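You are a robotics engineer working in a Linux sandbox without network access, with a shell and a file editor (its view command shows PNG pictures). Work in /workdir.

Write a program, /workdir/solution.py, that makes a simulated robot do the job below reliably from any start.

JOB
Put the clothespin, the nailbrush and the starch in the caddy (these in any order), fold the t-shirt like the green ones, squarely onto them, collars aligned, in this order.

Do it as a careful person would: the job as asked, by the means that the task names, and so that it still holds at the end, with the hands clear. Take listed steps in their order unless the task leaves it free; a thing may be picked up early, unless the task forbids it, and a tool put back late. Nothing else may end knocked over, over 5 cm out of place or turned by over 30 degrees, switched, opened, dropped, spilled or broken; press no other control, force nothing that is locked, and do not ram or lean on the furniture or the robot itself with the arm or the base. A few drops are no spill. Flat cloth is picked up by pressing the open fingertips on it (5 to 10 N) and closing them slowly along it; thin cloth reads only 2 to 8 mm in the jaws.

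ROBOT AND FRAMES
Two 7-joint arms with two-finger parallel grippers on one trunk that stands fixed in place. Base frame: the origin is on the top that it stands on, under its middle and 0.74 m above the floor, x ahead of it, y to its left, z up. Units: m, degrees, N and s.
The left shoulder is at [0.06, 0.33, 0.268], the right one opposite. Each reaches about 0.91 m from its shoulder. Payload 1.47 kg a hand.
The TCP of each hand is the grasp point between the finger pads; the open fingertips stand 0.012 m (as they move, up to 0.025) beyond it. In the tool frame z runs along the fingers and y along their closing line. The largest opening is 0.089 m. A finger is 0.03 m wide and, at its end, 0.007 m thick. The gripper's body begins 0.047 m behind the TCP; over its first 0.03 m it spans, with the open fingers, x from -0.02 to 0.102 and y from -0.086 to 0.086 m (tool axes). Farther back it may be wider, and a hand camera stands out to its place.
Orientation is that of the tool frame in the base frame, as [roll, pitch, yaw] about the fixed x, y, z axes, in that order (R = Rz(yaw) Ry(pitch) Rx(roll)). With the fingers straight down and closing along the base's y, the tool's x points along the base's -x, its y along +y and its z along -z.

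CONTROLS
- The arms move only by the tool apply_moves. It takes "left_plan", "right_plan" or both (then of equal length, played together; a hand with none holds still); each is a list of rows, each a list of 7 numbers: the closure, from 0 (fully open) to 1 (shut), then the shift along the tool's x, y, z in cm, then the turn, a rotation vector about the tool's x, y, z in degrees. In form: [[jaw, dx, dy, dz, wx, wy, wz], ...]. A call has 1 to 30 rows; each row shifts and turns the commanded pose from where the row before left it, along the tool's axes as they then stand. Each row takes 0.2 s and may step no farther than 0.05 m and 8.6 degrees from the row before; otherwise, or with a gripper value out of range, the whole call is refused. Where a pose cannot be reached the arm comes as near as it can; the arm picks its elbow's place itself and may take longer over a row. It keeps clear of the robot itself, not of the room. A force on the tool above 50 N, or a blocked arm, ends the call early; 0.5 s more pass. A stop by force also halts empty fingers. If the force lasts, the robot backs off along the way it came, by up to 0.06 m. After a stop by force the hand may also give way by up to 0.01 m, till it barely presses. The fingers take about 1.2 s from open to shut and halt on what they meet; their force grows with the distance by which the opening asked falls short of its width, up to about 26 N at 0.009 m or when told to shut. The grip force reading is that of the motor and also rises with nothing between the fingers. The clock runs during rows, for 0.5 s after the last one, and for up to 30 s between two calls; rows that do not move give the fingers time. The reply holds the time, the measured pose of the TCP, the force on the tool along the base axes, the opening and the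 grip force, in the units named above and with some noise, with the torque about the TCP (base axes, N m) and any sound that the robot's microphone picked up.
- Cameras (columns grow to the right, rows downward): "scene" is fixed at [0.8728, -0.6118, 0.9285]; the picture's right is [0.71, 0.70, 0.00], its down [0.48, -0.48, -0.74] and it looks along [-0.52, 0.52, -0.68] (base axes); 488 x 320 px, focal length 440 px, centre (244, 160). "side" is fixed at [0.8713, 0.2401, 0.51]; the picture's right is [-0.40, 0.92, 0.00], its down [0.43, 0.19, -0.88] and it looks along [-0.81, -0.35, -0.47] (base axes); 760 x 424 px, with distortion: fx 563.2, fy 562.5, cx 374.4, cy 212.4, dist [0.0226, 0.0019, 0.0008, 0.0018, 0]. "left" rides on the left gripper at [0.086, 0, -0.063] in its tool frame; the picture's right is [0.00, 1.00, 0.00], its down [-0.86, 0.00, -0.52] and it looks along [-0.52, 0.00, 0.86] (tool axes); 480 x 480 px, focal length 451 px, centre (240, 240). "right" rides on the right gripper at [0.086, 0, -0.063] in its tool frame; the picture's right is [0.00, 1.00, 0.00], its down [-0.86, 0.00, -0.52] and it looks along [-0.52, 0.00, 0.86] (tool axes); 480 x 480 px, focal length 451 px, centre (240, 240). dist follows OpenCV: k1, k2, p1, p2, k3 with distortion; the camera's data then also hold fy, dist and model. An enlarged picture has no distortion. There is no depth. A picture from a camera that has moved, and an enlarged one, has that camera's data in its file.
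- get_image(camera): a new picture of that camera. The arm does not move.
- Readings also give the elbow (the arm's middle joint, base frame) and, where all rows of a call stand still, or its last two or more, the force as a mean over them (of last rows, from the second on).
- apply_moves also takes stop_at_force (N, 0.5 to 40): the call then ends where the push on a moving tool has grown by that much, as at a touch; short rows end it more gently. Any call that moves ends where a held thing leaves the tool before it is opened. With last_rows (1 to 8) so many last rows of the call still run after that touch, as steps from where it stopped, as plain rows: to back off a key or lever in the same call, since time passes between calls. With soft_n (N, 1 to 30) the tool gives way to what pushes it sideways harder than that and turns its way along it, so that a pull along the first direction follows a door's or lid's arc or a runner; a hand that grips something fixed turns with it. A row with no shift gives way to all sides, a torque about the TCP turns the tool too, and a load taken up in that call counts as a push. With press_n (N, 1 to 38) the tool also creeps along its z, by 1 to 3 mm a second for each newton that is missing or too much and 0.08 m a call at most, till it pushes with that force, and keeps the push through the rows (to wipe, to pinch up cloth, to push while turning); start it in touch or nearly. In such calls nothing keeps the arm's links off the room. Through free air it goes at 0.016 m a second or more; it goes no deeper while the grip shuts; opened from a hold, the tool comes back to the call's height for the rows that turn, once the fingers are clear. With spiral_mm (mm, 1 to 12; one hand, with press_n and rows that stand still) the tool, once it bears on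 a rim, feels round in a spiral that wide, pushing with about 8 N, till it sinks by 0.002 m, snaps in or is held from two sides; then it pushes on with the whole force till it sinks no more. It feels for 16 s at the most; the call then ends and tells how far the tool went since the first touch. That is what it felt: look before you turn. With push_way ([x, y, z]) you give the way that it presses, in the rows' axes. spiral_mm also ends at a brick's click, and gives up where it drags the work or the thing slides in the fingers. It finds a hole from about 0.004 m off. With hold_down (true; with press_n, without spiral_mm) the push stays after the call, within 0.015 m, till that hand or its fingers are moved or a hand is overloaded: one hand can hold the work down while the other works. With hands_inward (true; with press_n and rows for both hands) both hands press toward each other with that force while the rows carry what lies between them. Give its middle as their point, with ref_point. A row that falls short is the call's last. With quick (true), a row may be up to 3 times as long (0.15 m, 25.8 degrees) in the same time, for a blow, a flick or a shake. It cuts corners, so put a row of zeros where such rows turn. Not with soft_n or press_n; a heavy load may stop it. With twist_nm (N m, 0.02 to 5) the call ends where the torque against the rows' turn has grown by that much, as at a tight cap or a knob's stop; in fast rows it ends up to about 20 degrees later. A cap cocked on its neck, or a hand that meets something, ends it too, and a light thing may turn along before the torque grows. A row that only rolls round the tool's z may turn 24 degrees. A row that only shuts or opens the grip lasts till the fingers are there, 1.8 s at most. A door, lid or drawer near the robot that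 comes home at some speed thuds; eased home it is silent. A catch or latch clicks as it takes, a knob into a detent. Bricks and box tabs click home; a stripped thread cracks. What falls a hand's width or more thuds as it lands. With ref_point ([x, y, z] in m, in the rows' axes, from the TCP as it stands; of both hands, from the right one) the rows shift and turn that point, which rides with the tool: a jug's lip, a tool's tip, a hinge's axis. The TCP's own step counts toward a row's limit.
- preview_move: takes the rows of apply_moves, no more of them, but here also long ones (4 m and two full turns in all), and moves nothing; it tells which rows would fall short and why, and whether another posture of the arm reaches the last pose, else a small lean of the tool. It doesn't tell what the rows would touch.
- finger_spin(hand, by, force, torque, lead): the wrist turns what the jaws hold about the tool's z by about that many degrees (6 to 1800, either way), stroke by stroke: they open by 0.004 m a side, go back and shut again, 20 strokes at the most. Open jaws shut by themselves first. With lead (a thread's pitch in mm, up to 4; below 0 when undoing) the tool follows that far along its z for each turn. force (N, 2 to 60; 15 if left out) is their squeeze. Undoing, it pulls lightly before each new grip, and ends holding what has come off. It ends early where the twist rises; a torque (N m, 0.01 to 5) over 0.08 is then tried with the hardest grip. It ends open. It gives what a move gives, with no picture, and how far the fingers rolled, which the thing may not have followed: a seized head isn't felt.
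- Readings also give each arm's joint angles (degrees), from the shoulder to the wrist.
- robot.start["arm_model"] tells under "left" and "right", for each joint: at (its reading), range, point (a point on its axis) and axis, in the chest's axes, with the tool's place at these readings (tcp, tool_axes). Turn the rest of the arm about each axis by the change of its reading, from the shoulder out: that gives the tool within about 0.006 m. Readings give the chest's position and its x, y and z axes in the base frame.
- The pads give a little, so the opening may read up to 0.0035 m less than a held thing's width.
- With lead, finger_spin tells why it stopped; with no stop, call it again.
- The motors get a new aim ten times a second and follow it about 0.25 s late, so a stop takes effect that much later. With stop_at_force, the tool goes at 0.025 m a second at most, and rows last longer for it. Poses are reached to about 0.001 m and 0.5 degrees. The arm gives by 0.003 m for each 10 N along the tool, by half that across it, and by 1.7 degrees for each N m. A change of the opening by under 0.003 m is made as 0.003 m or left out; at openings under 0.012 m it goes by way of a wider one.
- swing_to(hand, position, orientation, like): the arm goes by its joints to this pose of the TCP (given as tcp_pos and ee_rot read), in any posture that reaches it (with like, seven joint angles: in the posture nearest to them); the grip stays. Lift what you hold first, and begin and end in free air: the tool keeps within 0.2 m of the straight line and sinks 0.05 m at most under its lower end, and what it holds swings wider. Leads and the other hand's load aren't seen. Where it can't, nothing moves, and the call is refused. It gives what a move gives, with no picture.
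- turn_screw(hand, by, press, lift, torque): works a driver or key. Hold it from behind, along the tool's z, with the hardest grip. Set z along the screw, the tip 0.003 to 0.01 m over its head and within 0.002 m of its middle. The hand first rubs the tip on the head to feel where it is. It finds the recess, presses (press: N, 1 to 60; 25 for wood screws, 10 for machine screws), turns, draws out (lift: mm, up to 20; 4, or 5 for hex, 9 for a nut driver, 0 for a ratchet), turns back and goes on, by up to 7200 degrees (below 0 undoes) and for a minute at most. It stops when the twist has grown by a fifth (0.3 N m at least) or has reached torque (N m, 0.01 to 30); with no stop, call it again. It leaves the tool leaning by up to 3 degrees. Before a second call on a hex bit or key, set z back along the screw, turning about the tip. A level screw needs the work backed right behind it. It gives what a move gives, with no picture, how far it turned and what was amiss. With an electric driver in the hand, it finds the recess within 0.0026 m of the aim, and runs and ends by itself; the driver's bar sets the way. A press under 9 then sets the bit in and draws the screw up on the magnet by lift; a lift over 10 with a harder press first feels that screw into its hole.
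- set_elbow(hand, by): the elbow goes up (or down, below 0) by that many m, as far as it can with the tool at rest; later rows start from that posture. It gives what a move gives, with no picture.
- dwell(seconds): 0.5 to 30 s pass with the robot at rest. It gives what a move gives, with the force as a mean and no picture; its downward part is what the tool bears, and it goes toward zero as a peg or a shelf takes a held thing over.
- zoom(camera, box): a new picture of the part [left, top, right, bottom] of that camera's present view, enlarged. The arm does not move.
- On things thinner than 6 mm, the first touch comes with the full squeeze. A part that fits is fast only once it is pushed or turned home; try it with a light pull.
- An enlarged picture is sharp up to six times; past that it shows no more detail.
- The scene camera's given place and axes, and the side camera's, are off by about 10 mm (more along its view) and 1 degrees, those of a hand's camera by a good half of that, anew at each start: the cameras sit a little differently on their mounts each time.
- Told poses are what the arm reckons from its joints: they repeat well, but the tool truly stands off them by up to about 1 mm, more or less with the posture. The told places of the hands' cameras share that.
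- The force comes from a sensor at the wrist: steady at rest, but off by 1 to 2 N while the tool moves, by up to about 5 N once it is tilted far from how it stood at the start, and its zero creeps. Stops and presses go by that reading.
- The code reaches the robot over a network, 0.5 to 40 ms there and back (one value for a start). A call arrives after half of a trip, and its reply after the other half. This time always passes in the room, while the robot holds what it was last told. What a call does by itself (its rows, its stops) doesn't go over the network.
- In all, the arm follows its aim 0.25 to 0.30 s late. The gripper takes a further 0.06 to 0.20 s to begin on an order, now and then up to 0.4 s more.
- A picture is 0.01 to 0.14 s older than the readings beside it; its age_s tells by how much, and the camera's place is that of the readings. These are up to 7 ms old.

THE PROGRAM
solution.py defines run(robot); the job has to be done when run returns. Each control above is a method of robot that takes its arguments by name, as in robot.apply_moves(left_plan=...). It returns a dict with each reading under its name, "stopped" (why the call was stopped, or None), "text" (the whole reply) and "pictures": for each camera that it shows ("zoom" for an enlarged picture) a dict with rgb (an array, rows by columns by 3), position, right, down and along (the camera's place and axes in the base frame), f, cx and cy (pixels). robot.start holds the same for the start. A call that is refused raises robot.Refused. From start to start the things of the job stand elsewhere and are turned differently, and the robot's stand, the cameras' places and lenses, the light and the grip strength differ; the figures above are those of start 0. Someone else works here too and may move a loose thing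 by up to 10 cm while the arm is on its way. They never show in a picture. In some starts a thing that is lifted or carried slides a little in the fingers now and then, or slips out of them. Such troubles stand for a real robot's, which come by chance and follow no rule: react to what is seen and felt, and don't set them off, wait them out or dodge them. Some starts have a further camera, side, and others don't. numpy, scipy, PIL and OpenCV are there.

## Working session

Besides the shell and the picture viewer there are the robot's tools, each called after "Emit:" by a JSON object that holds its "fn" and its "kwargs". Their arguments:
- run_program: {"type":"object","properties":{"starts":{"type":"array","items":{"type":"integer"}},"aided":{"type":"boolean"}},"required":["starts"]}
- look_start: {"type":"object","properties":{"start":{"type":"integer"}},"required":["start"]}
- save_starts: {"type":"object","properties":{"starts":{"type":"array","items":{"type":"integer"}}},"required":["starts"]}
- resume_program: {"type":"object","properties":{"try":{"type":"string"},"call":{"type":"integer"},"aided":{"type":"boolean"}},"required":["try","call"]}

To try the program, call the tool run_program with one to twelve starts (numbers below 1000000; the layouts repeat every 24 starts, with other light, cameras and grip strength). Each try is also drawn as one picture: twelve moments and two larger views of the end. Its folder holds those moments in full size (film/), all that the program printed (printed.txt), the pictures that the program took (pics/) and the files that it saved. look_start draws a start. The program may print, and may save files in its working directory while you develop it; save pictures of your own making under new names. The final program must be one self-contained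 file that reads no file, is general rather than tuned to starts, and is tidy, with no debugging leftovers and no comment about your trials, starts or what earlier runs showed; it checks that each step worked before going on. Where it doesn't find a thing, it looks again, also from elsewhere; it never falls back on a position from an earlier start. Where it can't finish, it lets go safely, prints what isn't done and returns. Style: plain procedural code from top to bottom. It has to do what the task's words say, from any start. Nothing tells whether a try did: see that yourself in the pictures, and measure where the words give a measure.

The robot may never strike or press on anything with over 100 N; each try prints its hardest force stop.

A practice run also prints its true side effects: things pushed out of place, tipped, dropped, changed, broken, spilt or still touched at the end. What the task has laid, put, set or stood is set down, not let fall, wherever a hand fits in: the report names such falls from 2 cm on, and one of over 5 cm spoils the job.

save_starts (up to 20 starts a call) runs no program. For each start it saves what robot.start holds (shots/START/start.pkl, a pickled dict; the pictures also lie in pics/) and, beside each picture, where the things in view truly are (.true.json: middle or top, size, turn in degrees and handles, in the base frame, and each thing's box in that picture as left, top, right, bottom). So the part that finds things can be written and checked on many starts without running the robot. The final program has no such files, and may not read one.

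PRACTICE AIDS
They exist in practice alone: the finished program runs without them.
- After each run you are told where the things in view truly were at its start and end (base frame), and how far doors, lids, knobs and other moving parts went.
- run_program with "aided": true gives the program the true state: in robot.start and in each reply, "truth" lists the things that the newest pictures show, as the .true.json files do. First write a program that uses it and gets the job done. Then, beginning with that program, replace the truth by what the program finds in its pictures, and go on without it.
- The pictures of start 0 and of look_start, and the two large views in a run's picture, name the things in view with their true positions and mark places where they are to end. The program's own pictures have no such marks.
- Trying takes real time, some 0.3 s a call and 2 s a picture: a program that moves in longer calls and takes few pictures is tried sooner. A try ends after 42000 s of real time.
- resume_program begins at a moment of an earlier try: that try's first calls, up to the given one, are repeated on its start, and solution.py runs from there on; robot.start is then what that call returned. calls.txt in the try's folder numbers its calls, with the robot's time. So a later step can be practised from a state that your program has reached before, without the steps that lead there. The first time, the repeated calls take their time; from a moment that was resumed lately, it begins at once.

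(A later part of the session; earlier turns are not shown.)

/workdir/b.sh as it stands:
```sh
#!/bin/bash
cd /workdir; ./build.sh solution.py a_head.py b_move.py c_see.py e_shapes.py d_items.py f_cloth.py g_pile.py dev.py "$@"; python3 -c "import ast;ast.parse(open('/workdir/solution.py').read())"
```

```bash
cd /workdir; cat src/f_cloth.py src/g_pile.py
```

```text
# ---------------------------------------------------------------- handling cloth

JAWS = 0.034  # the opening for a pinch
INSET = 0.014  # a pinch's middle lies this far inside the cloth's edge


def holding(hand):
    return state["opening"][hand] == 0 and opening_of(hand) > 0.0005


def clear_of_things(point):
    """True where the fingers have room beside the caddy, the pile and the robot."""
    obstacles = [footprint(state["caddy"], "caddy"), footprint(state["pile"], "pile"), *robot_footprints()]
    return all(depth_in(obstacle, point) < -0.03 for obstacle in obstacles)


def pinch(poses, force=6):
    """Come down on the cloth from above, press the open fingertips on it and close them."""
    tips = [pose[:3] + TIP * fingers_of(pose) for pose in poses.values()]
    if not all(tip[2] > 0.045 or clear_of_things(tip) for tip in tips):
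        raise NotDone("there is no room for the fingers")
    for hand in sorted(HANDS, key=lambda hand: hand in poses):
        if hand in poses:
            travel(hand, changed(poses[hand], 0.11))
        elif not holding(hand):
            park(hand)
    carry(poses)
    plans = {hand + "_plan": [[1 - pose[6] / MAX_OPENING] + [0] * 6] * 2 + [[1] + [0] * 6] for hand, pose in poses.items()}
    state["readings"] = state["robot"].apply_moves(**plans, press_n=force)
    state["opening"].update({hand: 0 for hand in poses})
    report(state["readings"], list(poses), 3)  # DEV
    if not all(map(holding, poses)):
        release(poses)
        raise NotDone("a pinch missed the cloth")


def release(hands, shift=(0, 0)):
    """Open the fingers a little and draw them back out of the cloth."""
    opened = {hand: changed(pose_now(hand), opening=max(0.026, opening_of(hand) + 0.018)) for hand in hands}
    back = {hand: changed(pose, 0.03, shift=shift - 0.03 * fingers_of(pose)[:2])
            for hand, pose in opened.items()}
    move(opened, back, {hand: changed(pose, 0.08) for hand, pose in back.items()})


def put_down():
    """After a mishap: lower what cloth the hands hold onto the working place, and let go."""
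    hands = [hand for hand in HANDS if holding(hand)]
    for hand in HANDS:
        if hand not in hands:
            move({hand: changed(pose_now(hand), 0.06, max(0.026, state["opening"][hand]))})
            park(hand)
    if hands and max(tips_now(hand)[2] for hand in hands) > 0.04:
        middle = np.mean([tips_now(hand)[:2] for hand in hands], axis=0)
        shift = placed(state["work"], (0.22, 0)) - middle
        move({hand: changed(pose_now(hand), 0.4 - tips_now(hand)[2], shift=shift) for hand in hands})
        move({hand: changed(pose_now(hand), 0.06 - tips_now(hand)[2], shift=(-0.06, 0)) for hand in hands})
    if hands:
        release(hands)


def abreast(frame, along, z, span, lean=0):
    """Poses of both shut hands side by side across a frame, their cameras turned inward."""
    apart = np.clip(250 * (0.25 - span), 0, 20)
    return {hand: pose_at(hand, placed(frame, (along, side * span / 2)), z, frame[2] + 180 - 90 * side, 0,
                          (lean, -side * apart) @ axes_of(frame))
            for hand, side in zip(HANDS, (1, -1))}


def tension():
    pull = np.subtract(state["readings"]["right_ft_force"], state["readings"]["left_ft_force"])
    return pull @ unit(tips_now(LEFT) - tips_now(RIGHT)) / 2


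def stretch(frame, along, z, span, most):
    """Part the hands until the cloth between them is taut. Gives the span at which it just is."""
    slack = tension()
    while span < most:
        span = min(span + 0.03, most)
        carry(abreast(frame, along, z, span))
        if tension() > slack + 0.9:
            return span - 0.015
    return span


def overview():
    """A view from high above the working place, and the shirt's outline in it."""
    work = state["work"]
    if tips_now(LEFT)[0] > tips_now(RIGHT)[0] + 0.1:
        travel(LEFT, changed(pose_now(LEFT), shift=(0, max(0, 0.25 - tips_now(LEFT)[1]))))
    park(RIGHT)
    for across in (0.03, 0.3, -0.1):
        travel(LEFT, eye_pose(LEFT, placed(work, (0.24, across)), 0.66, work[2] + 90))
        view = look(LEFT)
        t = truth(); log("truth", t and (t["own_corners"], t["neck"], t["lies_open"], t["top_z"]))  # DEV
        if shirt_outline(view) is not None:
            return view, shirt_outline(view)
    raise NotDone("the t-shirt is not to be seen")


# ---------------------------------------------------------------- spreading the shirt

def trailing_cuff(view, low, way):
    """Where to pinch the end of a hanging shirt that trails on the table: the cuff lies on the print's side."""
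    outline, across = shirt_outline(view), -left_of(way)
    if outline is None or ((outline - low) @ way).max() < 0.03:
        raise NotDone("no end of the shirt trails on the table")
    tail, bias = evenly(outline, 0.002), 0.6
    marks = [patch for colour in ("teal", "sun") for patch in outlines(view, view["masks"][colour], 0.004)
             if depth_in(outline, patch.mean(0)) > -0.005]
    if marks:
        mark = np.average([patch.mean(0) for patch in marks], axis=0, weights=list(map(area_of, marks)))
        sides = (tail - mark)[np.abs((tail - mark) @ way) < 0.006] @ across
        bias = -1.3 if sides.min() + sides.max() > 0.02 else bias
    tail = tail[(tail - low) @ way > 0.8 * min(0.1, ((tail - low) @ way).max())]
    tip = tail[np.argmax(tail @ (way + bias * across))]
    t = truth(); log("tail", tip.round(3), bias, t and t["own_corners"])  # DEV
    return tip + 0.016 * inward_at(outline, tip)[0]


def lay_by_ends(outline, corner):
    """Hang the shirt by a corner, take its other end too, stretch it and lay it down: that bares the hem."""
    work, inward = state["work"], inward_at(outline, corner)[0]
    point = corner + 0.016 * inward
    pinch({RIGHT: pinch_pose(RIGHT, point, 0.01, wound(RIGHT, point, angle_of(-inward)), JAWS)})
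    top, middle, low = placed(work, [(0.26, 0.13), (0.255, 0.05), (0.245, -0.13)])
    way, yaw = unit(top - low), work[2] + 270
    carry({RIGHT: changed(pose_now(RIGHT), 0.15)}, {RIGHT: pose_at(RIGHT, top, 0.54, yaw, 0)}, step=0.1)
    carry({RIGHT: pose_at(RIGHT, middle, 0.43, yaw, 0)},
          {RIGHT: pose_at(RIGHT, low, 0.24, yaw, 0, 15 * way), LEFT: eye_pose(LEFT, top - 0.04 * way, 0.5, work[2] + 90)})
    point = trailing_cuff(look(LEFT), low, way)
    short = max(0, 0.17 - distance(point, low))
    carry({RIGHT: pose_at(RIGHT, low - short * way, 0.24 - short, yaw, 0, 25 * way)})
    pinch({LEFT: pinch_pose(LEFT, point, 0.008, angle_of(point - low + 0.1 * way), JAWS)})
    carry({LEFT: changed(pose_now(LEFT), 0.12, shift=0.04 * way)}, abreast(work, 0.39, 0.38, 0.31), step=0.08)
    span = stretch(work, 0.39, 0.38, 0.31, 0.5)
    log("span", span)  # DEV
    carry(*(abreast(work, along, z, min(span, most)) for along, z, most in
            ((0.33, 0.29, 0.5), (0.19, 0.17, 0.37), (0.08, 0.07, 0.32), (0.035, 0.016, 0.28))))
    release(HANDS)


def lay_by_hem(start, end):
    """Hang the shirt by the hem's corners and draw it onto the table toward the robot, the collar trailing."""
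    work, along = state["work"], unit(end - start)
    ends = [start + 0.018 * along + 0.012 * left_of(along), end - 0.018 * along + 0.012 * left_of(along)]
    right, left = sorted(ends, key=lambda point: in_frame(work, point)[1])
    span = distance(left, right)
    taken = np.append((left + right) / 2, (angle_of(left - right) + 90 - work[2]) % 360 - 180 + work[2])
    apart = np.clip(250 * (0.25 - span), 0, 20)
    pinch({LEFT: pinch_pose(LEFT, left, 0.006, taken[2] + 90, JAWS, -apart),
           RIGHT: pinch_pose(RIGHT, right, 0.006, taken[2] + 270, JAWS, -apart)})
    hung = np.append(placed(work, (V["far"], 0)), work[2])
    carry(*(abreast(taken + (hung - taken) * share, 0, z, span)
            for share, z in ((0, 0.08), (0.25, 0.24), (0.6, 0.4), (1, 0.46))), step=0.07)
    if span < 0.262:
        span = stretch(hung, 0, 0.46, span, 0.278)
    carry(*(abreast(work, along, z, span, lean) for along, z, lean in
            ((V["far"] - 0.05, 0.37, 0), (V["far"] / 2 + 0.06, 0.22, 0), (0.15, 0.08, 5), (0.06, 0.03, 10), (0.02, 0.014, 10))))
    release(HANDS, -0.012 * direction(work[2]))


def flat_frame(outline):
    """The shirt's frame if its body lies spread out at the working place, else None, and whether its sleeves do."""
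    frame, gap = fit_frame(outline, FLAT, state["work"])
    body = covered_share(outline, frame, (0.035, 0.35), (-0.135, 0.135))
    collar = covered_share(outline, frame, (0.35, 0.39), (-0.07, 0.07))
    shoulders = min(covered_share(outline, frame, (0.28, 0.345), (0.11 * side, 0.165 * side)) for side in (1, -1))
    log("flat", frame.round(3), "work", state["work"].round(3), "gap", round(gap, 4), "body", body, "collar", collar, "shoulders", shoulders)  # DEV
    near = distance(frame, state["work"]) < 0.06 and abs(frame[2] - state["work"][2]) < 15
    return frame if near and body > 0.92 and collar > 0.7 else None, body > 0.97 and shoulders > 0.9


def spread_shirt():
    """Lay the shirt out flat and face down at the working place. Gives its frame and outline."""
    last, hem_lays = None, 0
    for attempt in range(12):
        tag(f"o{attempt}")  # DEV
        view, outline = overview()
        frame, sleeves_out = flat_frame(outline)
        face_up = frame is not None and shows_print(view)
        if frame is not None and not face_up and (sleeves_out or hem_lays >= 2):
            return frame, outline
        if time.time() - state["t0"] > V["limit"]: raise SystemExit  # DEV
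        hem = find_hem(view, outline) if attempt and hem_lays < 2 and not face_up else None
        if hem is None and frame is not None and not face_up:
            hem = [last_inside(outline, placed(frame, (0.06, 0.13 * side)), direction(frame[2] + 180 - 25 * side))
                   for side in (1, -1)]
        try:
            if hem is not None:
                tag(f"hem{attempt}")  # DEV
                hem_lays += 1
                lay_by_hem(*hem)
            else:
                tag(f"ends{attempt}")  # DEV
                hem_lays = 0
                corners = [placed(frame, FLAT[13])] if face_up else []
                corners = [min(outline, key=lambda point: distance(point, corner)) for corner in corners]
                corners += [corner for corner in free_corners(view, outline) if clear_of_things(corner)]
                last = next(corner for corner in corners if last is None or distance(corner, last) > 0.01)
                lay_by_ends(outline, last)
                last = None
        except NotDone as mishap:
            log("NOTDONE", mishap)  # DEV
            put_down()
    raise NotDone("the t-shirt does not come to lie flat")


# ---------------------------------------------------------------- folding

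def fold_over(hands, crease, way, end_height, turns=(0, 0)):
    """Carry the pinched points on arcs across the crease, which runs through a point at right angles to the way."""
    taken = {hand: (tips_now(hand)[:2], pose_now(hand)) for hand in hands}
    legs = []
    for share in np.linspace(0, 1, 8)[1:]:
        legs.append({})
        for (hand, (point, pose)), turn in zip(taken.items(), turns):
            radius = (crease - point) @ way
            z = 0.008 + (end_height - 0.008) * share + 0.72 * radius * np.sin(np.pi * share)
            lean = pose[4:6] - share * (25 + pose[4:6] @ way) * way
            legs[-1][hand] = pose_at(hand, point + radius * (1 - np.cos(np.pi * share)) * way, z,
                                     pose[3] + turn * share, 0, lean)
    carry(*legs)
    release(hands)


def fold_side(outline, frame, side):
    """Fold a side of the face-down shirt in, with its sleeve. Gives the outline that it then has."""
    far, near = HANDS[::side]
    outward = side * direction(frame[2] + 90)
    for attempt in range(4):
        sleeve = outline[in_frame(frame, outline)[:, 0] > 0.22]
        points = {near: last_inside(outline, placed(frame, (0.05, 0)), outward) - INSET * outward,
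                  far: sleeve[np.argmax(sleeve @ outward)] - 0.017 * outward}
        log("side", side, {h: in_frame(frame, p).round(3).tolist() for h, p in points.items()})  # DEV
        points = {hand: point for hand, point in points.items() if (point - frame[:2]) @ outward > 0.103}
        if not points:
            return outline
        try:
            pinch({hand: pinch_pose(hand, point, 0.006, frame[2] + 180, JAWS) for hand, point in points.items()})
            fold_over(list(points), frame[:2] + V["crease"] * outward, -outward, 0.016)
        except NotDone as mishap:
            log("NOTDONE", mishap)  # DEV
            release(HANDS)
        outline = overview()[1]
    raise NotDone("a side of the t-shirt does not stay folded in")


def refit(outline, frame, sides):
    """The shirt's frame once these sides of it are folded in."""
    shape = evenly(FLAT, 0.005)
    shape[:, 1] = shape[:, 1].clip(-0.091 if -1 in sides else -1, 0.091)
    frame, gap = fit_frame(outline, shape, frame)
    local = in_frame(frame, evenly(outline, 0.002))  # DEV
    bins = [local[np.abs(local[:, 0] - s) < 0.02, 1] for s in np.arange(0.03, 0.4, 0.04)]  # DEV
    log("refit", frame.round(3), round(gap, 4), "s", local[:, 0].min().round(3), local[:, 0].max().round(3), [(int(b.min() * 1000), int(b.max() * 1000)) for b in bins if len(b)])  # DEV
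    if covered_share(outline, frame, (0.04, 0.37), (-0.07, 0.07)) < 0.95:
        raise NotDone("the t-shirt has slipped out of shape")
    return frame


def fold_across(outline, frame):
    """Fold the hem's end of the strip over toward the collar. Gives the outline that it then has."""
    for attempt in range(3):
        local, poses = in_frame(frame, outline), {}
        for hand, side in zip(HANDS, (1, -1)):
            outward = direction(frame[2] + 135 * side)
            corner = outline[np.argmax(outline @ outward)]
            poses[hand] = pinch_pose(hand, corner - 0.019 * outward, 0.008, frame[2] + 180 + 52 * side, JAWS, 12)
            log("corner", in_frame(frame, corner).round(3))  # DEV
        try:
            pinch(poses)
            fold_over(HANDS, placed(frame, (local[:, 0].max() - V["cross"], 0)), direction(frame[2]), 0.022, (35, -35))
        except NotDone as mishap:
            log("NOTDONE", mishap)  # DEV
            release(HANDS)
        outline = shirt_outline(overview()[0], 0.01)
        _, length, width = box_along(outline, direction(frame[2]))
        log("bundle", round(length, 3), round(width, 3), round(area_of(outline) / length / width, 3))  # DEV
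        if length < 0.38:
            break
    if not (0.195 < length < 0.25 and 0.16 < width < 0.215 and area_of(outline) > 0.8 * length * width):
        raise NotDone("the folded t-shirt is not of the pile's size")
    return outline


def fold_shirt():
    """Spread and fold the shirt at the working place. Gives its outline and the direction of its collar."""
    for attempt in range(3):
        frame, outline = spread_shirt()
        try:
            for sides in ((1,), (1, -1)):
                tag(f"side{len(sides)}")  # DEV
                outline = fold_side(outline, frame, sides[-1])
                frame = refit(outline, frame, sides)
            tag("cross")  # DEV
            return fold_across(outline, frame), frame[2]
        except NotDone as mishap:
            log("NOTDONE", mishap)  # DEV
    raise NotDone("the t-shirt does not fold neatly")


# ---------------------------------------------------------------- onto the pile

PILE_TOP = 0.042
PUSH_JAWS = 0.07


def follow_pile(near, covered):
    """Find the pile again close to a point, with the shirt on it or without. Gives the view."""
    view = look_down(LEFT, near, 0.5)
    mask = view["masks"]["pile"] | (shirt_mask(view) if covered else 0)
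    patches = [patch for patch in outlines(view, mask, SIZE["pile"][2], bridge=0.016) if area_of(patch) > 0.025]
    if not patches:
        look_at_pile(PILE_LOOKOUTS)
        return view
    outline, before = min(patches, key=lambda patch: distance(patch.mean(0), near)), state["pile"]["frame"][2]
    angle = before + (angle_of(tightest_axis(outline)) - before + 45) % 90 - 45
    middle = box_along(outline, direction(angle))[0]
    state["pile"] = dict(middle=middle, axis=direction(angle), frame=np.append(middle - 0.109 * direction(angle), angle))
    log("pile now", middle.round(3), round(angle, 1), "aim", np.round(near, 3), state.get("greens"))  # DEV
    return view


def push_pose(middle, facing, depth, slant, flip, tilt):
    """The left hand's pose with both fingertips against a side of the pile, or None where it has no such pose."""
    point = middle - direction(facing + slant) * (depth / 2 + 0.017) / np.cos(np.radians(slant))
    yaw, lean = wound(LEFT, point, facing + flip), tilt * direction(facing)
    try:
        pose = pose_at(LEFT, point, -0.002, yaw, PUSH_JAWS, lean, leeway=9)
    except NotDone:
        return None
    rise = np.abs(direction(yaw - angle_of(pose[4:6]))) @ (0.015, 0.042) * np.sin(np.radians(np.hypot(*pose[4:6])))
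    return changed(pose, rise) if 15 < yaw - bearing(LEFT, point) < 345 else None


def next_push(target, heading, obstacles, tilt):
    """The first of a few straight pushes that take the pile to the target: the hand's poses and the pile's shift."""
    pile = state["pile"]
    rim = evenly(footprint(pile, "pile"), 0.015) - pile["middle"]
    steered = pile["frame"][2] + np.clip((heading - pile["frame"][2] + 180) % 360 - 180, -6, 6) - 2

    def crowding(middle):
        return max(0.06 - depth_in(state["table"], middle),
                   *(depths_in(obstacle, rim + middle).max() + 0.02 for obstacle in obstacles))

    allowed, order = max(0.0, crowding(pile["middle"])) + 0.002, itertools.count()
    queue, seen = [(0.0, 0, 0.0, pile["middle"], None)], set()
    while queue and len(seen) < 300:
        _, _, cost, middle, first = heapq.heappop(queue)
        if first and distance(middle, target) <= 0.018:
            return first
        if tuple(middle // 0.035) in seen:
            continue
        seen.add(tuple(middle // 0.035))
        for side, slant, flip in itertools.product(range(4), (0, -7, 7, -15, 15), (0, 180)):
            facing, poses = steered + 90 * side, []
            for length in np.arange(-0.03, 0.42, 0.015):
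                shift = length * direction(facing + slant)
                poses.append(push_pose(middle + shift, facing, SIZE["pile"][side % 2], slant, flip, tilt))
                if poses[-1] is None or length > 0.01 and crowding(middle + shift) > allowed:
                    break
                if length > 0.01:
                    spent, left = cost + 1 + 0.005 * abs(slant) + length, distance(middle + shift, target)
                    heapq.heappush(queue, (spent + (left > 0.018) + 2 * left, next(order), spent, middle + shift,
                                           first or (poses[:], shift)))
    raise NotDone("there is no way to push the pile")


def push_pile(target, heading, bundle=None):
    """Slide the pile over the table to the target, past the folded shirt or else with the shirt on it."""
    covered = bundle is None
    for _ in range(7):
        if distance(state["pile"]["middle"], target) < 0.027:
            return
        t0 = time.time()  # DEV
        poses, shift = next_push(target, heading, robot_footprints() + ([] if covered else [bundle]), 18 if covered else 0)
        log("push", shift.round(3), round((angle_of(shift) - state["pile"]["frame"][2]) % 360), round(time.time() - t0, 1))  # DEV
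        if travel(LEFT, changed(poses[0], 0.13)):
            move({LEFT: changed(poses[0], 0.05)})
            if move({LEFT: poses[0]}, stop_at_force=6):
                move(*({LEFT: pose} for pose in poses[1:]))
            move({LEFT: changed(pose_now(LEFT), 0.004, shift=-0.025 * unit(shift))})
        follow_pile(state["pile"]["middle"] + shift, covered)
    raise NotDone("the pile does not slide to its place")


def spine_poses(frame, z, half, lean=0):
    """Poses of both shut hands close together across a frame, leaning apart."""
    return {hand: pose_at(hand, placed(frame, (0, side * half)), z, frame[2] + 270, 0, (-lean, -tilt) @ axes_of(frame))
            for hand, side, tilt in zip(HANDS, (1, -1), SPINE_TILTS)}


SPINE_TILTS = (8, -12)


def lay_on_pile(outline, heading, on_pile, correction=(0, 0)):
    """Hang the folded shirt from its spine and lay it on the pile like a page, so that its front comes up."""
    pile, inward = state["pile"]["frame"], direction(heading + 180 * on_pile)
    middle, length, width = box_along(outline, inward)
    half, base = min(width, 0.2) / 2 - 0.02, PILE_TOP * on_pile
    points = [last_inside(outline, middle + side * half * direction(heading + 90), -inward) + V["inset"] * inward
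              for side in (1, -1)]
    pinch({hand: pinch_pose(hand, point, base + 0.014 + 0.006 * on_pile, heading + 270, V["jaws"], tilt)
           for hand, point, tilt in zip(HANDS, points, SPINE_TILTS)}, force=V["force"])
    hang = length - V["gather"]
    end = 0.109 + length / 2 - hang + correction[0]

    def over_pile(along):
        return np.append(placed(pile, (end + along, correction[1])), pile[2] % 360 - 180)

    taken, above, height = np.append(np.mean(points, axis=0), heading), over_pile(hang + V["over"]), PILE_TOP + hang + 0.04
    lifted = taken + np.append(0.1 * inward, 0)
    carry(spine_poses(taken + (lifted - taken) * 0.25, base + 0.08, half),
          *(spine_poses(lifted + (above - lifted) * share, height, half) for share in (0, 0.25, 0.5, 0.75, 1)))
    watch([*above[:2], 0.17], 0.2, "over")  # DEV
    carry(*(spine_poses(over_pile(along * (hang + V["over"])), PILE_TOP + 0.016 + rise * hang, half, lean * V["tilt"])
            for along, rise, lean in ((0.96, 0.85, 0.1), (0.72, 0.62, 0.4), (0.36, 0.32, 0.7), (0.11, 0.1, 0.9), (0, 0, 1))),
          step=0.03)
    watch([*state["pile"]["middle"], 0.06], 0.17, "down")  # DEV
    release(HANDS)
    park(RIGHT)


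def misfit_on_pile():
    """The shirt's outline, and how far its four edges lie beyond the pile's: spine, right, collar and left."""
    outline = shirt_outline(look_down(LEFT, state["pile"]["middle"], 0.5), PILE_TOP + 0.008)
    local = in_frame(state["pile"]["frame"], outline)
    beyond = np.append(FOLDED.min(0) - local.min(0), local.max(0) - FOLDED.max(0))
    log("result", beyond.round(3), "fill", round(area_of(outline) / np.prod(np.ptp(local, axis=0)), 3), "turn", round((angle_of(tightest_axis(outline)) - state["pile"]["frame"][2] + 45) % 90 - 45, 1), truth(), state.get("greens"))  # DEV
    watch([*state["pile"]["middle"], 0.04], 0.17, "res")  # DEV
    return outline, beyond
```

```bash
cd /workdir; ./b.sh q1.py x010.py; tail -45 solution.py | head -12
```

```text
        d=np.array(c)-p['position']; z=d@p['along']; u=d@p['right']/z*p['f']+p['cx']; v=d@p['down']/z*p['f']+p['cy']; k=half/z*p['f']
        H,W=p['rgb'].shape[:2]; box=[int(max(0,u-k)),int(max(0,v-k)),int(min(W,u+k)),int(min(H,v+k))]
        if box[2]-box[0]>20 and box[3]-box[1]>20:
            try: r=state['robot'].zoom(camera=cam,box=box); keep_truth(r); save(r,name+cam)
            except state['robot'].Refused as e: log('refused',e)
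def tag(t): state['tag']=t
V = {}
QUICK = True
def dock_for(bundle):
    """Where both hands reach the pile: next to the folded shirt, on its left."""
    pile = state["pile"]
    return np.array([0.385, bundle[:, 1].max() + 0.07 + (footprint(pile, "pile") - pile["middle"])[:, 1].max()])
```

Emit:
{"fn": "run_program", "kwargs": {"starts": [24,27,38], "aided": true}}

```text
start 24: the program ran to its end; ended at 108 s after 69 calls; force stops 0; side effects: none; picture: runs/011_start24/film.png
truly, at the start (base frame, m): clothespin middle [0.404, 0.022, 0.008], turned 105.0 degrees; line caddy top [0.185, -0.185, 0.004], turned 90.0 degrees; nailbrush middle [0.392, -0.254, 0.012], turned -92.0 degrees; starch middle [0.319, -0.129, 0.013], turned -165.0 degrees; yellow t-shirt middle [0.254, 0.124, 0.024], its own corners (two of the hem, then the upper outer ends) [[0.257, 0.093, 0.001], [0.272, 0.113, 0.001], [0.239, 0.176, 0.001], [0.332, 0.096, 0.007]], the middle of its top edge [0.194, 0.133, 0.01], 23% lying open; caddy middle [0.185, -0.185, 0.021], turned 90.0 degrees
truly, at the end (base frame, m): clothespin middle [0.404, 0.022, 0.008], turned 105.0 degrees; line caddy top [0.185, -0.185, 0.004], turned 90.0 degrees; nailbrush middle [0.392, -0.254, 0.012], turned -92.0 degrees; starch middle [0.319, -0.129, 0.013], turned -165.0 degrees; yellow t-shirt middle [0.254, 0.124, 0.024], its own corners (two of the hem, then the upper outer ends) [[0.257, 0.093, 0.001], [0.272, 0.113, 0.001], [0.239, 0.176, 0.001], [0.332, 0.096, 0.007]], the middle of its top edge [0.194, 0.133, 0.01], 23% lying open; folded green t-shirt middle [0.172, 0.505, 0.031], turned 95.0 degrees; folded green t-shirt middle [0.164, 0.503, 0.01], turned 93.0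 degrees; caddy middle [0.185, -0.185, 0.021], turned 90.0 degrees

start 27: the program ran to its end; ended at 104 s after 69 calls; force stops 0; side effects: none; picture: runs/011_start27/film.png
truly, at the start (base frame, m): clothespin middle [0.441, -0.429, 0.008], turned 93.0 degrees; line caddy top [0.185, -0.485, 0.004], turned 90.0 degrees; nailbrush middle [0.33, -0.431, 0.012], turned -137.0 degrees; starch middle [0.333, -0.557, 0.013], turned -63.0 degrees; yellow t-shirt middle [0.23, -0.16, 0.024], its own corners (two of the hem, then the upper outer ends) [[0.245, -0.187, 0.001], [0.251, -0.163, 0.001], [0.195, -0.119, 0.001], [0.313, -0.155, 0.007]], the middle of its top edge [0.172, -0.176, 0.01], 23% lying open; caddy middle [0.185, -0.485, 0.021], turned 90.0 degrees; folded green t-shirt middle [0.297, 0.272, 0.031], turned 113.0 degrees
truly, at the end (base frame, m): clothespin middle [0.441, -0.429, 0.008], turned 93.0 degrees; line caddy top [0.185, -0.485, 0.004], turned 90.0 degrees; nailbrush middle [0.33, -0.431, 0.012], turned -137.0 degrees; starch middle [0.333, -0.557, 0.013], turned -63.0 degrees; yellow t-shirt middle [0.23, -0.16, 0.024], its own corners (two of the hem, then the upper outer ends) [[0.245, -0.187, 0.001], [0.251, -0.163, 0.001], [0.195, -0.119, 0.001], [0.313, -0.155, 0.007]], the middle of its top edge [0.172, -0.176, 0.01], 23% lying open; folded green t-shirt middle [0.298, 0.267, 0.031], turned 108.0 degrees; folded green t-shirt middle [0.293, 0.27, 0.01], turned 108.0 degrees; caddy middle [0.185, -0.485, 0.021], turned 90.0 degrees

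start 38: the program ran to its end; ended at 114 s after 79 calls; force stops 0; side effects: none; picture: runs/011_start38/film.png
truly, at the start (base frame, m): clothespin middle [0.392, -0.18, 0.008], turned -85.0 degrees; line caddy top [0.235, -0.135, 0.004], turned 90.0 degrees; nailbrush middle [0.436, -0.021, 0.012], turned -72.0 degrees; starch middle [0.379, -0.288, 0.013], turned 110.0 degrees; yellow t-shirt middle [0.261, 0.244, 0.024], its own corners (two of the hem, then the upper outer ends) [[0.256, 0.214, 0.001], [0.276, 0.23, 0.001], [0.258, 0.299, 0.001], [0.329, 0.199, 0.007]], the middle of its top edge [0.205, 0.267, 0.01], 23% lying open; caddy middle [0.235, -0.135, 0.021], turned 90.0 degrees
truly, at the end (base frame, m): clothespin middle [0.392, -0.18, 0.008], turned -85.0 degrees; line caddy top [0.235, -0.135, 0.004], turned 90.0 degrees; nailbrush middle [0.436, -0.021, 0.012], turned -72.0 degrees; starch middle [0.379, -0.288, 0.013], turned 110.0 degrees; yellow t-shirt middle [0.261, 0.244, 0.024], its own corners (two of the hem, then the upper outer ends) [[0.256, 0.214, 0.001], [0.276, 0.23, 0.001], [0.258, 0.299, 0.001], [0.329, 0.199, 0.007]], the middle of its top edge [0.205, 0.267, 0.01], 23% lying open; folded green t-shirt middle [0.217, 0.581, 0.031], turned 81.0 degrees; folded green t-shirt middle [0.212, 0.587, 0.01], turned 79.0 degrees; caddy middle [0.235, -0.135, 0.021], turned 90.0 degrees
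```

```bash
cd /workdir; grep -h -E "swung|refused|Trace|Error|push|pile now|rest" runs/011_start24/log.txt | cut -c1-230 | head -50; grep -c swung runs/011_*/log.txt; grep -E "refused|Trace" runs/011_*/log.txt | cut -c1-300
```

```text
  swung left [-14. -10.   0. 110.   0.  80. 121.] [-15.3, -41.6, 2.2, 126.4, -26.4, 110.1, 115.5] 15.6  [-0.001  0.     0.     0.162  0.136 -0.004]
  swung left [-19. -10.   0. 110.   0.  80. -79.] [-0.5, -22.9, -16.9, 135.6, -6.9, 66.6, -73.2] 20.2  [ 0.     0.     0.     0.1    0.05  -0.087]
  swung right [ -5. -10.   0. 110.   0.  80. -95.] [13.0, -35.5, -10.8, 112.3, 25.0, 99.3, -81.1] 22.3  [ 0.     0.001 -0.     0.045  0.156  0.   ]
  swung right [-19. -10.   0. 110.   0.  80. -79.] [-2.1, -22.6, -15.4, 135.5, -6.3, 66.4, -73.8] 24.2  [0.001 0.    0.    0.    0.05  0.087]
  swung right [-19. -10.   0. 110.   0.  80. -79.] [-2.1, -22.7, -15.2, 135.7, -6.4, 66.3, -73.6] 25.0  [ 0.001  0.001  0.     0.     0.173 -0.1  ]
  swung left [ 17. -10.   0. 110.   0.  80. -61.] [21.3, -35.3, -2.5, 100.9, 25.1, 96.7, -52.5] 27.2  [ 0.001  0.    -0.     0.191  0.121 -0.078]
  swung left [ -77.  -10.    0.  110.    0.   80. -158.] [-48.5, -21.6, -22.5, 108.3, 8.4, 118.4, -146.0] 30.7  [ 0.001  0.    -0.     0.134 -0.123  0.081]
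push [ 0.201 -0.061] 158 0.3
  swung left [-101.  -10.    0.  110.    0.   80.   77.] [-142.0, -59.0, 38.4, 163.6, 34.0, 72.2, 46.5] 35.6  [-0.    -0.001 -0.    -0.1    0.004  0.1  ]
  swung left [ -8. -10.   0. 110.   0.  80. 153.] [10.6, 2.9, -18.5, 85.3, -14.3, 119.3, 149.7] 50.6  [ 0.     0.     0.     0.251  0.204 -0.02 ]
pile now [0.374 0.463] 189.9 aim [0.369 0.452] [([0.374, 0.463, 0.031], 100.0), ([0.366, 0.465, 0.01], 96.0)]
push [ 0.003 -0.09 ] 82 0.2
  swung left [-41. -10.   0. 110.   0.  80.  51.] [-41.9, -6.0, 0.5, 134.6, 0.1, 51.7, 50.4] 55.0  [-0.     0.    -0.    -0.002 -0.193 -0.207]
  swung left [ 22. -10.   0. 110.   0.  80. 110.] [2.4, -28.1, 14.5, 118.3, -23.4, 95.4, 101.5] 65.5  [ 0.     0.     0.    -0.171  0.354 -0.215]
pile now [0.374 0.37 ] 187.1 aim [0.377 0.373] [([0.373, 0.369, 0.031], 97.0), ([0.365, 0.372, 0.01], 93.0)]
push [-0.006  0.135] 265 2.0
  swung left [ 29. -10.   0. 110.   0.  80. -58.] [51.5, -15.0, -22.7, 141.6, -23.2, 64.5, -45.1] 72.5  [-0.001  0.001 -0.    -0.024 -0.093  0.096]
  swung left [ -48.  -10.    0.  110.    0.   80. -138.] [-39.2, -0.6, -10.0, 90.3, 21.1, 113.3, -135.3] 84.4  [ 0.     0.     0.    -0.14   0.017  0.2  ]
pile now [0.377 0.495] 181.9 aim [0.368 0.505] [([0.376, 0.496, 0.031], 92.0), ([0.369, 0.497, 0.01], 90.0)]
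push [-0.209  0.016] 354 0.2
  swung left [-16. -10.   0. 110.   0.  80. -13.] [-14.0, 24.2, -2.1, 93.6, -3.4, 80.0, -12.3] 89.1  [-0.     0.    -0.     0.16  -0.297 -0.064]
  swung left [-102.  -10.    0.  110.    0.   80. -122.] [-97.0, -42.8, -4.3, 127.0, 25.1, 110.6, -114.5] 103.8  [ 0.001 -0.     0.     0.031 -0.057 -0.153]
pile now [0.172 0.504] 185.4 aim [0.167 0.511] [([0.172, 0.505, 0.031], 95.0), ([0.164, 0.503, 0.01], 93.0)]
rest [0.16838372 0.51315935] [0.17225943 0.50423994]
  swung left [-19. -10.   0. 110.   0.  80. -79.] [-2.3, -22.6, -15.2, 135.6, -6.2, 66.4, -73.9] 107.8  [ 0.001 -0.    -0.     0.     0.05  -0.087]
runs/011_start24/log.txt:16
runs/011_start27/log.txt:16
runs/011_start38/log.txt:18
```

```bash
cd /workdir; ./b.sh q0.py x010.py; grep -n "^QUICK" solution.py
```

```text
1245:QUICK = False
```

Emit:
{"fn": "run_program", "kwargs": {"starts": [289,312,50,75,101,126,151,177,204,231,256,285], "aided": true}}

```text
start 289: the program ran to its end; ended at 402 s after 258 calls; force stops 0; side effects: none; picture: runs/012_start289/film.png
truly, at the start (base frame, m): clothespin middle [0.399, -0.199, 0.008], turned -176.0 degrees; line caddy top [0.185, -0.185, 0.004], turned 90.0 degrees; nailbrush middle [0.442, -0.08, 0.012], turned 102.0 degrees; starch middle [0.312, -0.312, 0.013], turned -137.0 degrees; yellow t-shirt middle [0.202, 0.162, 0.024], its own corners (two of the hem, then the upper outer ends) [[0.219, 0.136, 0.001], [0.223, 0.161, 0.001], [0.164, 0.201, 0.001], [0.283, 0.174, 0.007]], the middle of its top edge [0.145, 0.142, 0.01], 23% lying open; caddy middle [0.185, -0.185, 0.021], turned 90.0 degrees
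truly, at the end (base frame, m): clothespin middle [0.167, -0.168, 0.012], turned -177.0 degrees; line caddy top [0.185, -0.189, 0.004], turned 90.0 degrees; nailbrush middle [0.166, -0.22, 0.016], turned 4.0 degrees; starch middle [0.235, -0.185, 0.017], turned -95.0 degrees; yellow t-shirt middle [0.328, 0.443, 0.055], its own corners (two of the hem, then the upper outer ends) [[0.249, 0.359, 0.044], [0.263, 0.477, 0.047], [0.272, 0.428, 0.054], [0.292, 0.488, 0.055]], the middle of its top edge [0.202, 0.448, 0.033], 29% lying open; folded green t-shirt middle [0.324, 0.441, 0.031], turned 89.0 degrees; folded green t-shirt middle [0.32, 0.446, 0.01], turned 85.0 degrees; caddy middle [0.185, -0.189, 0.021], turned 90.0 degrees

start 312: the program ran to its end; ended at 432 s after 273 calls; force stops 0; side effects: none; picture: runs/012_start312/film.png
truly, at the start (base frame, m): clothespin middle [0.404, 0.022, 0.008], turned 105.0 degrees; line caddy top [0.185, -0.185, 0.004], turned 90.0 degrees; nailbrush middle [0.392, -0.254, 0.012], turned -92.0 degrees; starch middle [0.319, -0.129, 0.013], turned -165.0 degrees; yellow t-shirt middle [0.254, 0.124, 0.024], its own corners (two of the hem, then the upper outer ends) [[0.257, 0.093, 0.001], [0.272, 0.113, 0.001], [0.239, 0.176, 0.001], [0.332, 0.096, 0.007]], the middle of its top edge [0.194, 0.133, 0.01], 23% lying open; caddy middle [0.185, -0.185, 0.021], turned 90.0 degrees
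truly, at the end (base frame, m): clothespin middle [0.173, -0.159, 0.012], turned 3.0 degrees; line caddy top [0.187, -0.185, 0.004], turned 91.0 degrees; nailbrush middle [0.167, -0.209, 0.016], turned 179.0 degrees; starch middle [0.24, -0.183, 0.017], turned 89.0 degrees; yellow t-shirt middle [0.191, 0.514, 0.055], its own corners (two of the hem, then the upper outer ends) [[0.118, 0.442, 0.045], [0.126, 0.544, 0.058], [0.114, 0.503, 0.051], [0.144, 0.532, 0.048]], the middle of its top edge [0.07, 0.476, 0.036], 30% lying open; folded green t-shirt middle [0.187, 0.517, 0.031], turned 98.0 degrees; folded green t-shirt middle [0.181, 0.511, 0.01], turned 97.0 degrees; caddy middle [0.187, -0.185, 0.021], turned 91.0 degrees

start 50: the program ran to its end; ended at 317 s after 202 calls; force stops 0; side effects: line caddy was pushed out of place; picture: runs/012_start50/film.png
truly, at the start (base frame, m): clothespin middle [0.465, -0.269, 0.008], turned 5.0 degrees; line caddy top [0.235, -0.135, 0.004], turned 90.0 degrees; nailbrush middle [0.478, -0.022, 0.012], turned 92.0 degrees; starch middle [0.392, -0.141, 0.013], turned 116.0 degrees; yellow t-shirt middle [0.313, 0.217, 0.024], its own corners (two of the hem, then the upper outer ends) [[0.332, 0.193, 0.001], [0.334, 0.218, 0.001], [0.273, 0.254, 0.001], [0.394, 0.235, 0.007]], the middle of its top edge [0.258, 0.194, 0.01], 24% lying open; caddy middle [0.235, -0.135, 0.021], turned 90.0 degrees
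truly, at the end (base frame, m): clothespin middle [0.211, -0.285, 0.012], turned -2.0 degrees; line caddy top [0.223, -0.314, 0.004], turned 90.0 degrees; nailbrush middle [0.199, -0.336, 0.016], turned -2.0 degrees; starch middle [0.273, -0.315, 0.017], turned 90.0 degrees; yellow t-shirt middle [0.34, -0.015, 0.015], its own corners (two of the hem, then the upper outer ends) [[0.38, -0.086, 0.017], [0.395, 0.034, 0.04], [0.323, -0.001, 0.028], [0.414, -0.091, 0.005]], the middle of its top edge [0.479, 0.009, 0.002], 30% lying open; caddy middle [0.223, -0.314, 0.021], turned 90.0 degrees

start 75: the program ran to its end; ended at 425 s after 261 calls; force stops 0; side effects: none; picture: runs/012_start75/film.png
truly, at the start (base frame, m): clothespin middle [0.44, -0.429, 0.008], turned 93.0 degrees; line caddy top [0.185, -0.485, 0.004], turned 90.0 degrees; nailbrush middle [0.33, -0.431, 0.012], turned -137.0 degrees; starch middle [0.333, -0.558, 0.013], turned -63.0 degrees; yellow t-shirt middle [0.23, -0.16, 0.024], its own corners (two of the hem, then the upper outer ends) [[0.245, -0.187, 0.001], [0.251, -0.163, 0.001], [0.195, -0.119, 0.001], [0.313, -0.155, 0.007]], the middle of its top edge [0.172, -0.176, 0.01], 23% lying open; caddy middle [0.185, -0.485, 0.021], turned 90.0 degrees; folded green t-shirt middle [0.297, 0.272, 0.031], turned 113.0 degrees
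truly, at the end (base frame, m): clothespin middle [0.163, -0.456, 0.012], turned 180.0 degrees; line caddy top [0.185, -0.485, 0.004], turned 90.0 degrees; nailbrush middle [0.161, -0.511, 0.016], turned 180.0 degrees; starch middle [0.232, -0.486, 0.017], turned -91.0 degrees; yellow t-shirt middle [0.306, 0.272, 0.054], its own corners (two of the hem, then the upper outer ends) [[0.26, 0.18, 0.056], [0.214, 0.308, 0.052], [0.233, 0.264, 0.048], [0.254, 0.265, 0.047]], the middle of its top edge [0.203, 0.215, 0.043], 32% lying open; folded green t-shirt middle [0.298, 0.262, 0.031], turned 108.0 degrees; folded green t-shirt middle [0.295, 0.264, 0.01], turned 108.0 degrees; caddy middle [0.185, -0.485, 0.021], turned 90.0 degrees

start 101: the program ran to its end; ended at 299 s after 211 calls; force stops 0; side effects: line caddy was pushed out of place; picture: runs/012_start101/film.png
truly, at the start (base frame, m): clothespin middle [0.44, -0.058, 0.008], turned -59.0 degrees; line caddy top [0.235, -0.135, 0.004], turned 90.0 degrees; nailbrush middle [0.336, -0.015, 0.012], turned -26.0 degrees; starch middle [0.377, -0.246, 0.013], turned -27.0 degrees; yellow t-shirt middle [0.275, 0.15, 0.024], its own corners (two of the hem, then the upper outer ends) [[0.285, 0.121, 0.001], [0.295, 0.144, 0.001], [0.248, 0.197, 0.001], [0.357, 0.14, 0.007]], the middle of its top edge [0.215, 0.145, 0.01], 24% lying open; caddy middle [0.235, -0.135, 0.021], turned 90.0 degrees
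truly, at the end (base frame, m): clothespin middle [0.199, -0.279, 0.012], turned 177.0 degrees; line caddy top [0.223, -0.311, 0.004], turned 90.0 degrees; nailbrush middle [0.337, -0.006, 0.012], turned -28.0 degrees; starch middle [0.269, -0.313, 0.017], turned -91.0 degrees; yellow t-shirt middle [0.222, 0.036, 0.012], its own corners (two of the hem, then the upper outer ends) [[0.376, 0.007, 0.017], [0.184, 0.17, 0.009], [0.289, 0.212, 0.001], [0.145, -0.07, 0.001]], the middle of its top edge [0.354, -0.023, 0.026], 44% lying open; caddy middle [0.223, -0.311, 0.021], turned 90.0 degrees

start 126: the program ran to its end; ended at 446 s after 283 calls; force stops 0; side effects: none; picture: runs/012_start126/film.png
truly, at the start (base frame, m): clothespin middle [0.387, -0.182, 0.008], turned 94.0 degrees; line caddy top [0.235, -0.135, 0.004], turned 90.0 degrees; nailbrush middle [0.391, -0.005, 0.012], turned -176.0 degrees; starch middle [0.449, -0.141, 0.013], turned 99.0 degrees; yellow t-shirt middle [0.341, 0.253, 0.024], its own corners (two of the hem, then the upper outer ends) [[0.353, 0.224, 0.001], [0.361, 0.248, 0.001], [0.31, 0.298, 0.001], [0.424, 0.25, 0.007]], the middle of its top edge [0.281, 0.243, 0.01], 23% lying open; caddy middle [0.235, -0.135, 0.021], turned 90.0 degrees
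truly, at the end (base frame, m): clothespin middle [0.212, -0.105, 0.012], turned 0.0 degrees; nailbrush middle [0.208, -0.159, 0.016], turned -179.0 degrees; starch middle [0.282, -0.133, 0.017], turned 91.0 degrees; yellow t-shirt middle [0.26, 0.625, 0.053], its own corners (two of the hem, then the upper outer ends) [[0.171, 0.572, 0.051], [0.184, 0.685, 0.052], [0.196, 0.644, 0.055], [0.204, 0.625, 0.059]], the middle of its top edge [0.142, 0.621, 0.043], 32% lying open; folded green t-shirt middle [0.247, 0.609, 0.031], turned 84.0 degrees; folded green t-shirt middle [0.244, 0.615, 0.01], turned 84.0 degrees; caddy middle [0.236, -0.134, 0.021], turned 91.0 degrees

start 151: the program ran to its end; ended at 401 s after 273 calls; force stops 0; side effects: none; picture: runs/012_start151/film.png
truly, at the start (base frame, m): clothespin middle [0.487, -0.154, 0.008], turned 93.0 degrees; line caddy top [0.235, -0.135, 0.004], turned 90.0 degrees; nailbrush middle [0.415, -0.208, 0.012], turned -69.0 degrees; starch middle [0.428, -0.038, 0.013], turned -42.0 degrees; yellow t-shirt middle [0.306, 0.255, 0.024], its own corners (two of the hem, then the upper outer ends) [[0.311, 0.225, 0.001], [0.325, 0.246, 0.001], [0.287, 0.306, 0.001], [0.386, 0.233, 0.007]], the middle of its top edge [0.246, 0.26, 0.01], 23% lying open; caddy middle [0.235, -0.135, 0.021], turned 90.0 degrees
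truly, at the end (base frame, m): clothespin middle [0.212, -0.103, 0.012], turned -1.0 degrees; line caddy top [0.235, -0.133, 0.004], turned 90.0 degrees; nailbrush middle [0.208, -0.158, 0.016], turned 0.0 degrees; starch middle [0.282, -0.134, 0.017], turned -90.0 degrees; yellow t-shirt middle [0.374, 0.488, 0.053], its own corners (two of the hem, then the upper outer ends) [[0.279, 0.449, 0.05], [0.296, 0.602, 0.039], [0.307, 0.522, 0.054], [0.336, 0.493, 0.061]], the middle of its top edge [0.257, 0.472, 0.043], 32% lying open; folded green t-shirt middle [0.369, 0.491, 0.01], turned 84.0 degrees; caddy middle [0.235, -0.133, 0.021], turned 90.0 degrees

start 177: the program ran to its end; ended at 419 s after 261 calls; force stops 0; side effects: none; picture: runs/012_start177/film.png
truly, at the start (base frame, m): clothespin middle [0.41, -0.327, 0.008], turned -116.0 degrees; line caddy top [0.235, -0.335, 0.004], turned 90.0 degrees; nailbrush middle [0.375, -0.222, 0.012], turned -82.0 degrees; starch middle [0.324, -0.458, 0.013], turned 91.0 degrees; yellow t-shirt middle [0.299, -0.031, 0.024], its own corners (two of the hem, then the upper outer ends) [[0.294, -0.061, 0.001], [0.314, -0.045, 0.001], [0.297, 0.024, 0.001], [0.367, -0.077, 0.007]], the middle of its top edge [0.243, -0.007, 0.01], 23% lying open
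truly, at the end (base frame, m): clothespin middle [0.214, -0.307, 0.012], turned -180.0 degrees; line caddy top [0.234, -0.335, 0.004], turned 90.0 degrees; nailbrush middle [0.21, -0.36, 0.016], turned 180.0 degrees; starch middle [0.283, -0.334, 0.017], turned 90.0 degrees; yellow t-shirt middle [0.307, 0.342, 0.059], its own corners (two of the hem, then the upper outer ends) [[0.249, 0.359, 0.047], [0.261, 0.414, 0.047], [0.263, 0.328, 0.075], [0.251, 0.349, 0.078]], the middle of its top edge [0.218, 0.408, 0.043], 27% lying open; folded green t-shirt middle [0.304, 0.343, 0.031], turned 65.0 degrees; folded green t-shirt middle [0.305, 0.347, 0.01], turned 61.0 degrees; caddy middle [0.234, -0.335, 0.021], turned 90.0 degrees

start 204: the program ran to its end; ended at 453 s after 286 calls; force stops 0; side effects: none; picture: runs/012_start204/film.png
truly, at the start (base frame, m): clothespin middle [0.377, -0.276, 0.008], turned -8.0 degrees; line caddy top [0.235, -0.235, 0.004], turned 90.0 degrees; nailbrush middle [0.384, -0.117, 0.012], turned 10.0 degrees; starch middle [0.486, -0.223, 0.013], turned 167.0 degrees; yellow t-shirt middle [0.241, 0.055, 0.024], its own corners (two of the hem, then the upper outer ends) [[0.253, 0.026, 0.001], [0.261, 0.05, 0.001], [0.21, 0.099, 0.001], [0.324, 0.052, 0.007]], the middle of its top edge [0.181, 0.045, 0.01], 23% lying open; caddy middle [0.235, -0.235, 0.021], turned 90.0 degrees
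truly, at the end (base frame, m): clothespin middle [0.216, -0.208, 0.012], turned 1.0 degrees; line caddy top [0.234, -0.235, 0.004], turned 90.0 degrees; nailbrush middle [0.211, -0.263, 0.016], turned 1.0 degrees; starch middle [0.285, -0.234, 0.017], turned 91.0 degrees; yellow t-shirt middle [0.239, 0.555, 0.053], its own corners (two of the hem, then the upper outer ends) [[0.134, 0.469, 0.05], [0.156, 0.589, 0.049], [0.18, 0.549, 0.058], [0.197, 0.58, 0.05]], the middle of its top edge [0.127, 0.551, 0.043], 31% lying open; folded green t-shirt middle [0.238, 0.547, 0.031], turned 91.0 degrees; folded green t-shirt middle [0.232, 0.542, 0.01], turned 93.0 degrees; caddy middle [0.234, -0.235, 0.021], turned 90.0 degrees

start 231: the program ran to its end; ended at 405 s after 255 calls; force stops 0; side effects: none; picture: runs/012_start231/film.png
truly, at the start (base frame, m): clothespin middle [0.442, -0.28, 0.008], turned -170.0 degrees; line caddy top [0.348, -0.127, 0.004], turned -47.0 degrees; nailbrush middle [0.528, -0.104, 0.012], turned 101.0 degrees; starch middle [0.54, -0.282, 0.013], turned -92.0 degrees; yellow t-shirt middle [0.301, 0.176, 0.024], its own corners (two of the hem, then the upper outer ends) [[0.31, 0.147, 0.001], [0.321, 0.17, 0.001], [0.275, 0.224, 0.001], [0.383, 0.165, 0.007]], the middle of its top edge [0.241, 0.173, 0.01], 23% lying open; caddy middle [0.348, -0.127, 0.021], turned -47.0 degrees
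truly, at the end (base frame, m): clothespin middle [0.315, -0.118, 0.012], turned -139.0 degrees; line caddy top [0.349, -0.127, 0.004], turned -48.0 degrees; nailbrush middle [0.347, -0.162, 0.016], turned 41.0 degrees; starch middle [0.386, -0.093, 0.017], turned -48.0 degrees; yellow t-shirt middle [0.423, 0.518, 0.055], its own corners (two of the hem, then the upper outer ends) [[0.33, 0.455, 0.049], [0.343, 0.572, 0.05], [0.374, 0.518, 0.069], [0.39, 0.539, 0.053]], the middle of its top edge [0.309, 0.493, 0.043], 30% lying open; caddy middle [0.349, -0.127, 0.021], turned -48.0 degrees

start 256: the program ran to its end; ended at 363 s after 240 calls; force stops 0; side effects: none; picture: runs/012_start256/film.png
truly, at the start (base frame, m): clothespin middle [0.255, -0.331, 0.008], turned -47.0 degrees; line caddy top [0.185, -0.185, 0.004], turned 90.0 degrees; nailbrush middle [0.321, -0.07, 0.012], turned -39.0 degrees; starch middle [0.351, -0.18, 0.013], turned 78.0 degrees; yellow t-shirt middle [0.19, 0.16, 0.024], its own corners (two of the hem, then the upper outer ends) [[0.199, 0.131, 0.001], [0.21, 0.154, 0.001], [0.164, 0.208, 0.001], [0.272, 0.149, 0.007]], the middle of its top edge [0.13, 0.157, 0.01], 24% lying open; caddy middle [0.185, -0.185, 0.021], turned 90.0 degrees
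truly, at the end (base frame, m): clothespin middle [0.168, -0.163, 0.012], turned 1.0 degrees; line caddy top [0.186, -0.187, 0.004], turned 90.0 degrees; nailbrush middle [0.167, -0.22, 0.016], turned 5.0 degrees; starch middle [0.238, -0.186, 0.017], turned 89.0 degrees; yellow t-shirt middle [0.305, 0.596, 0.056], its own corners (two of the hem, then the upper outer ends) [[0.27, 0.516, 0.046], [0.237, 0.604, 0.05], [0.254, 0.557, 0.057], [0.251, 0.615, 0.058]], the middle of its top edge [0.192, 0.535, 0.043], 29% lying open; folded green t-shirt middle [0.295, 0.589, 0.031], turned 112.0 degrees; folded green t-shirt middle [0.305, 0.579, 0.01], turned 111.0 degrees; caddy middle [0.186, -0.187, 0.021], turned 90.0 degrees

start 285: the program ran to its end; ended at 379 s after 258 calls; force stops 0; side effects: none; picture: runs/012_start285/film.png
truly, at the start (base frame, m): clothespin middle [0.387, -0.293, 0.008], turned -160.0 degrees; line caddy top [0.361, -0.127, 0.004], turned -12.0 degrees; nailbrush middle [0.526, -0.088, 0.012], turned -139.0 degrees; starch middle [0.497, -0.277, 0.013], turned 78.0 degrees; yellow t-shirt middle [0.347, 0.133, 0.024], its own corners (two of the hem, then the upper outer ends) [[0.356, 0.104, 0.001], [0.367, 0.127, 0.001], [0.321, 0.181, 0.001], [0.429, 0.123, 0.007]], the middle of its top edge [0.287, 0.129, 0.01], 24% lying open; caddy middle [0.361, -0.127, 0.021], turned -12.0 degrees; folded green t-shirt middle [0.336, 0.432, 0.031], turned 107.0 degrees; folded green t-shirt middle [0.334, 0.436, 0.01], turned 104.0 degrees
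truly, at the end (base frame, m): clothespin middle [0.324, -0.136, 0.012], turned -104.0 degrees; line caddy top [0.361, -0.126, 0.004], turned -12.0 degrees; nailbrush middle [0.38, -0.154, 0.016], turned -103.0 degrees; starch middle [0.37, -0.078, 0.017], turned 168.0 degrees; yellow t-shirt middle [0.341, 0.44, 0.05], its own corners (two of the hem, then the upper outer ends) [[0.29, 0.345, 0.049], [0.26, 0.509, 0.048], [0.241, 0.518, 0.003], [0.269, 0.373, 0.059]], the middle of its top edge [0.265, 0.353, 0.064], 32% lying open; folded green t-shirt middle [0.334, 0.427, 0.031], turned 102.0 degrees; folded green t-shirt middle [0.333, 0.422, 0.01], turned 100.0 degrees; caddy middle [0.361, -0.126, 0.021], turned -12.0 degrees
```

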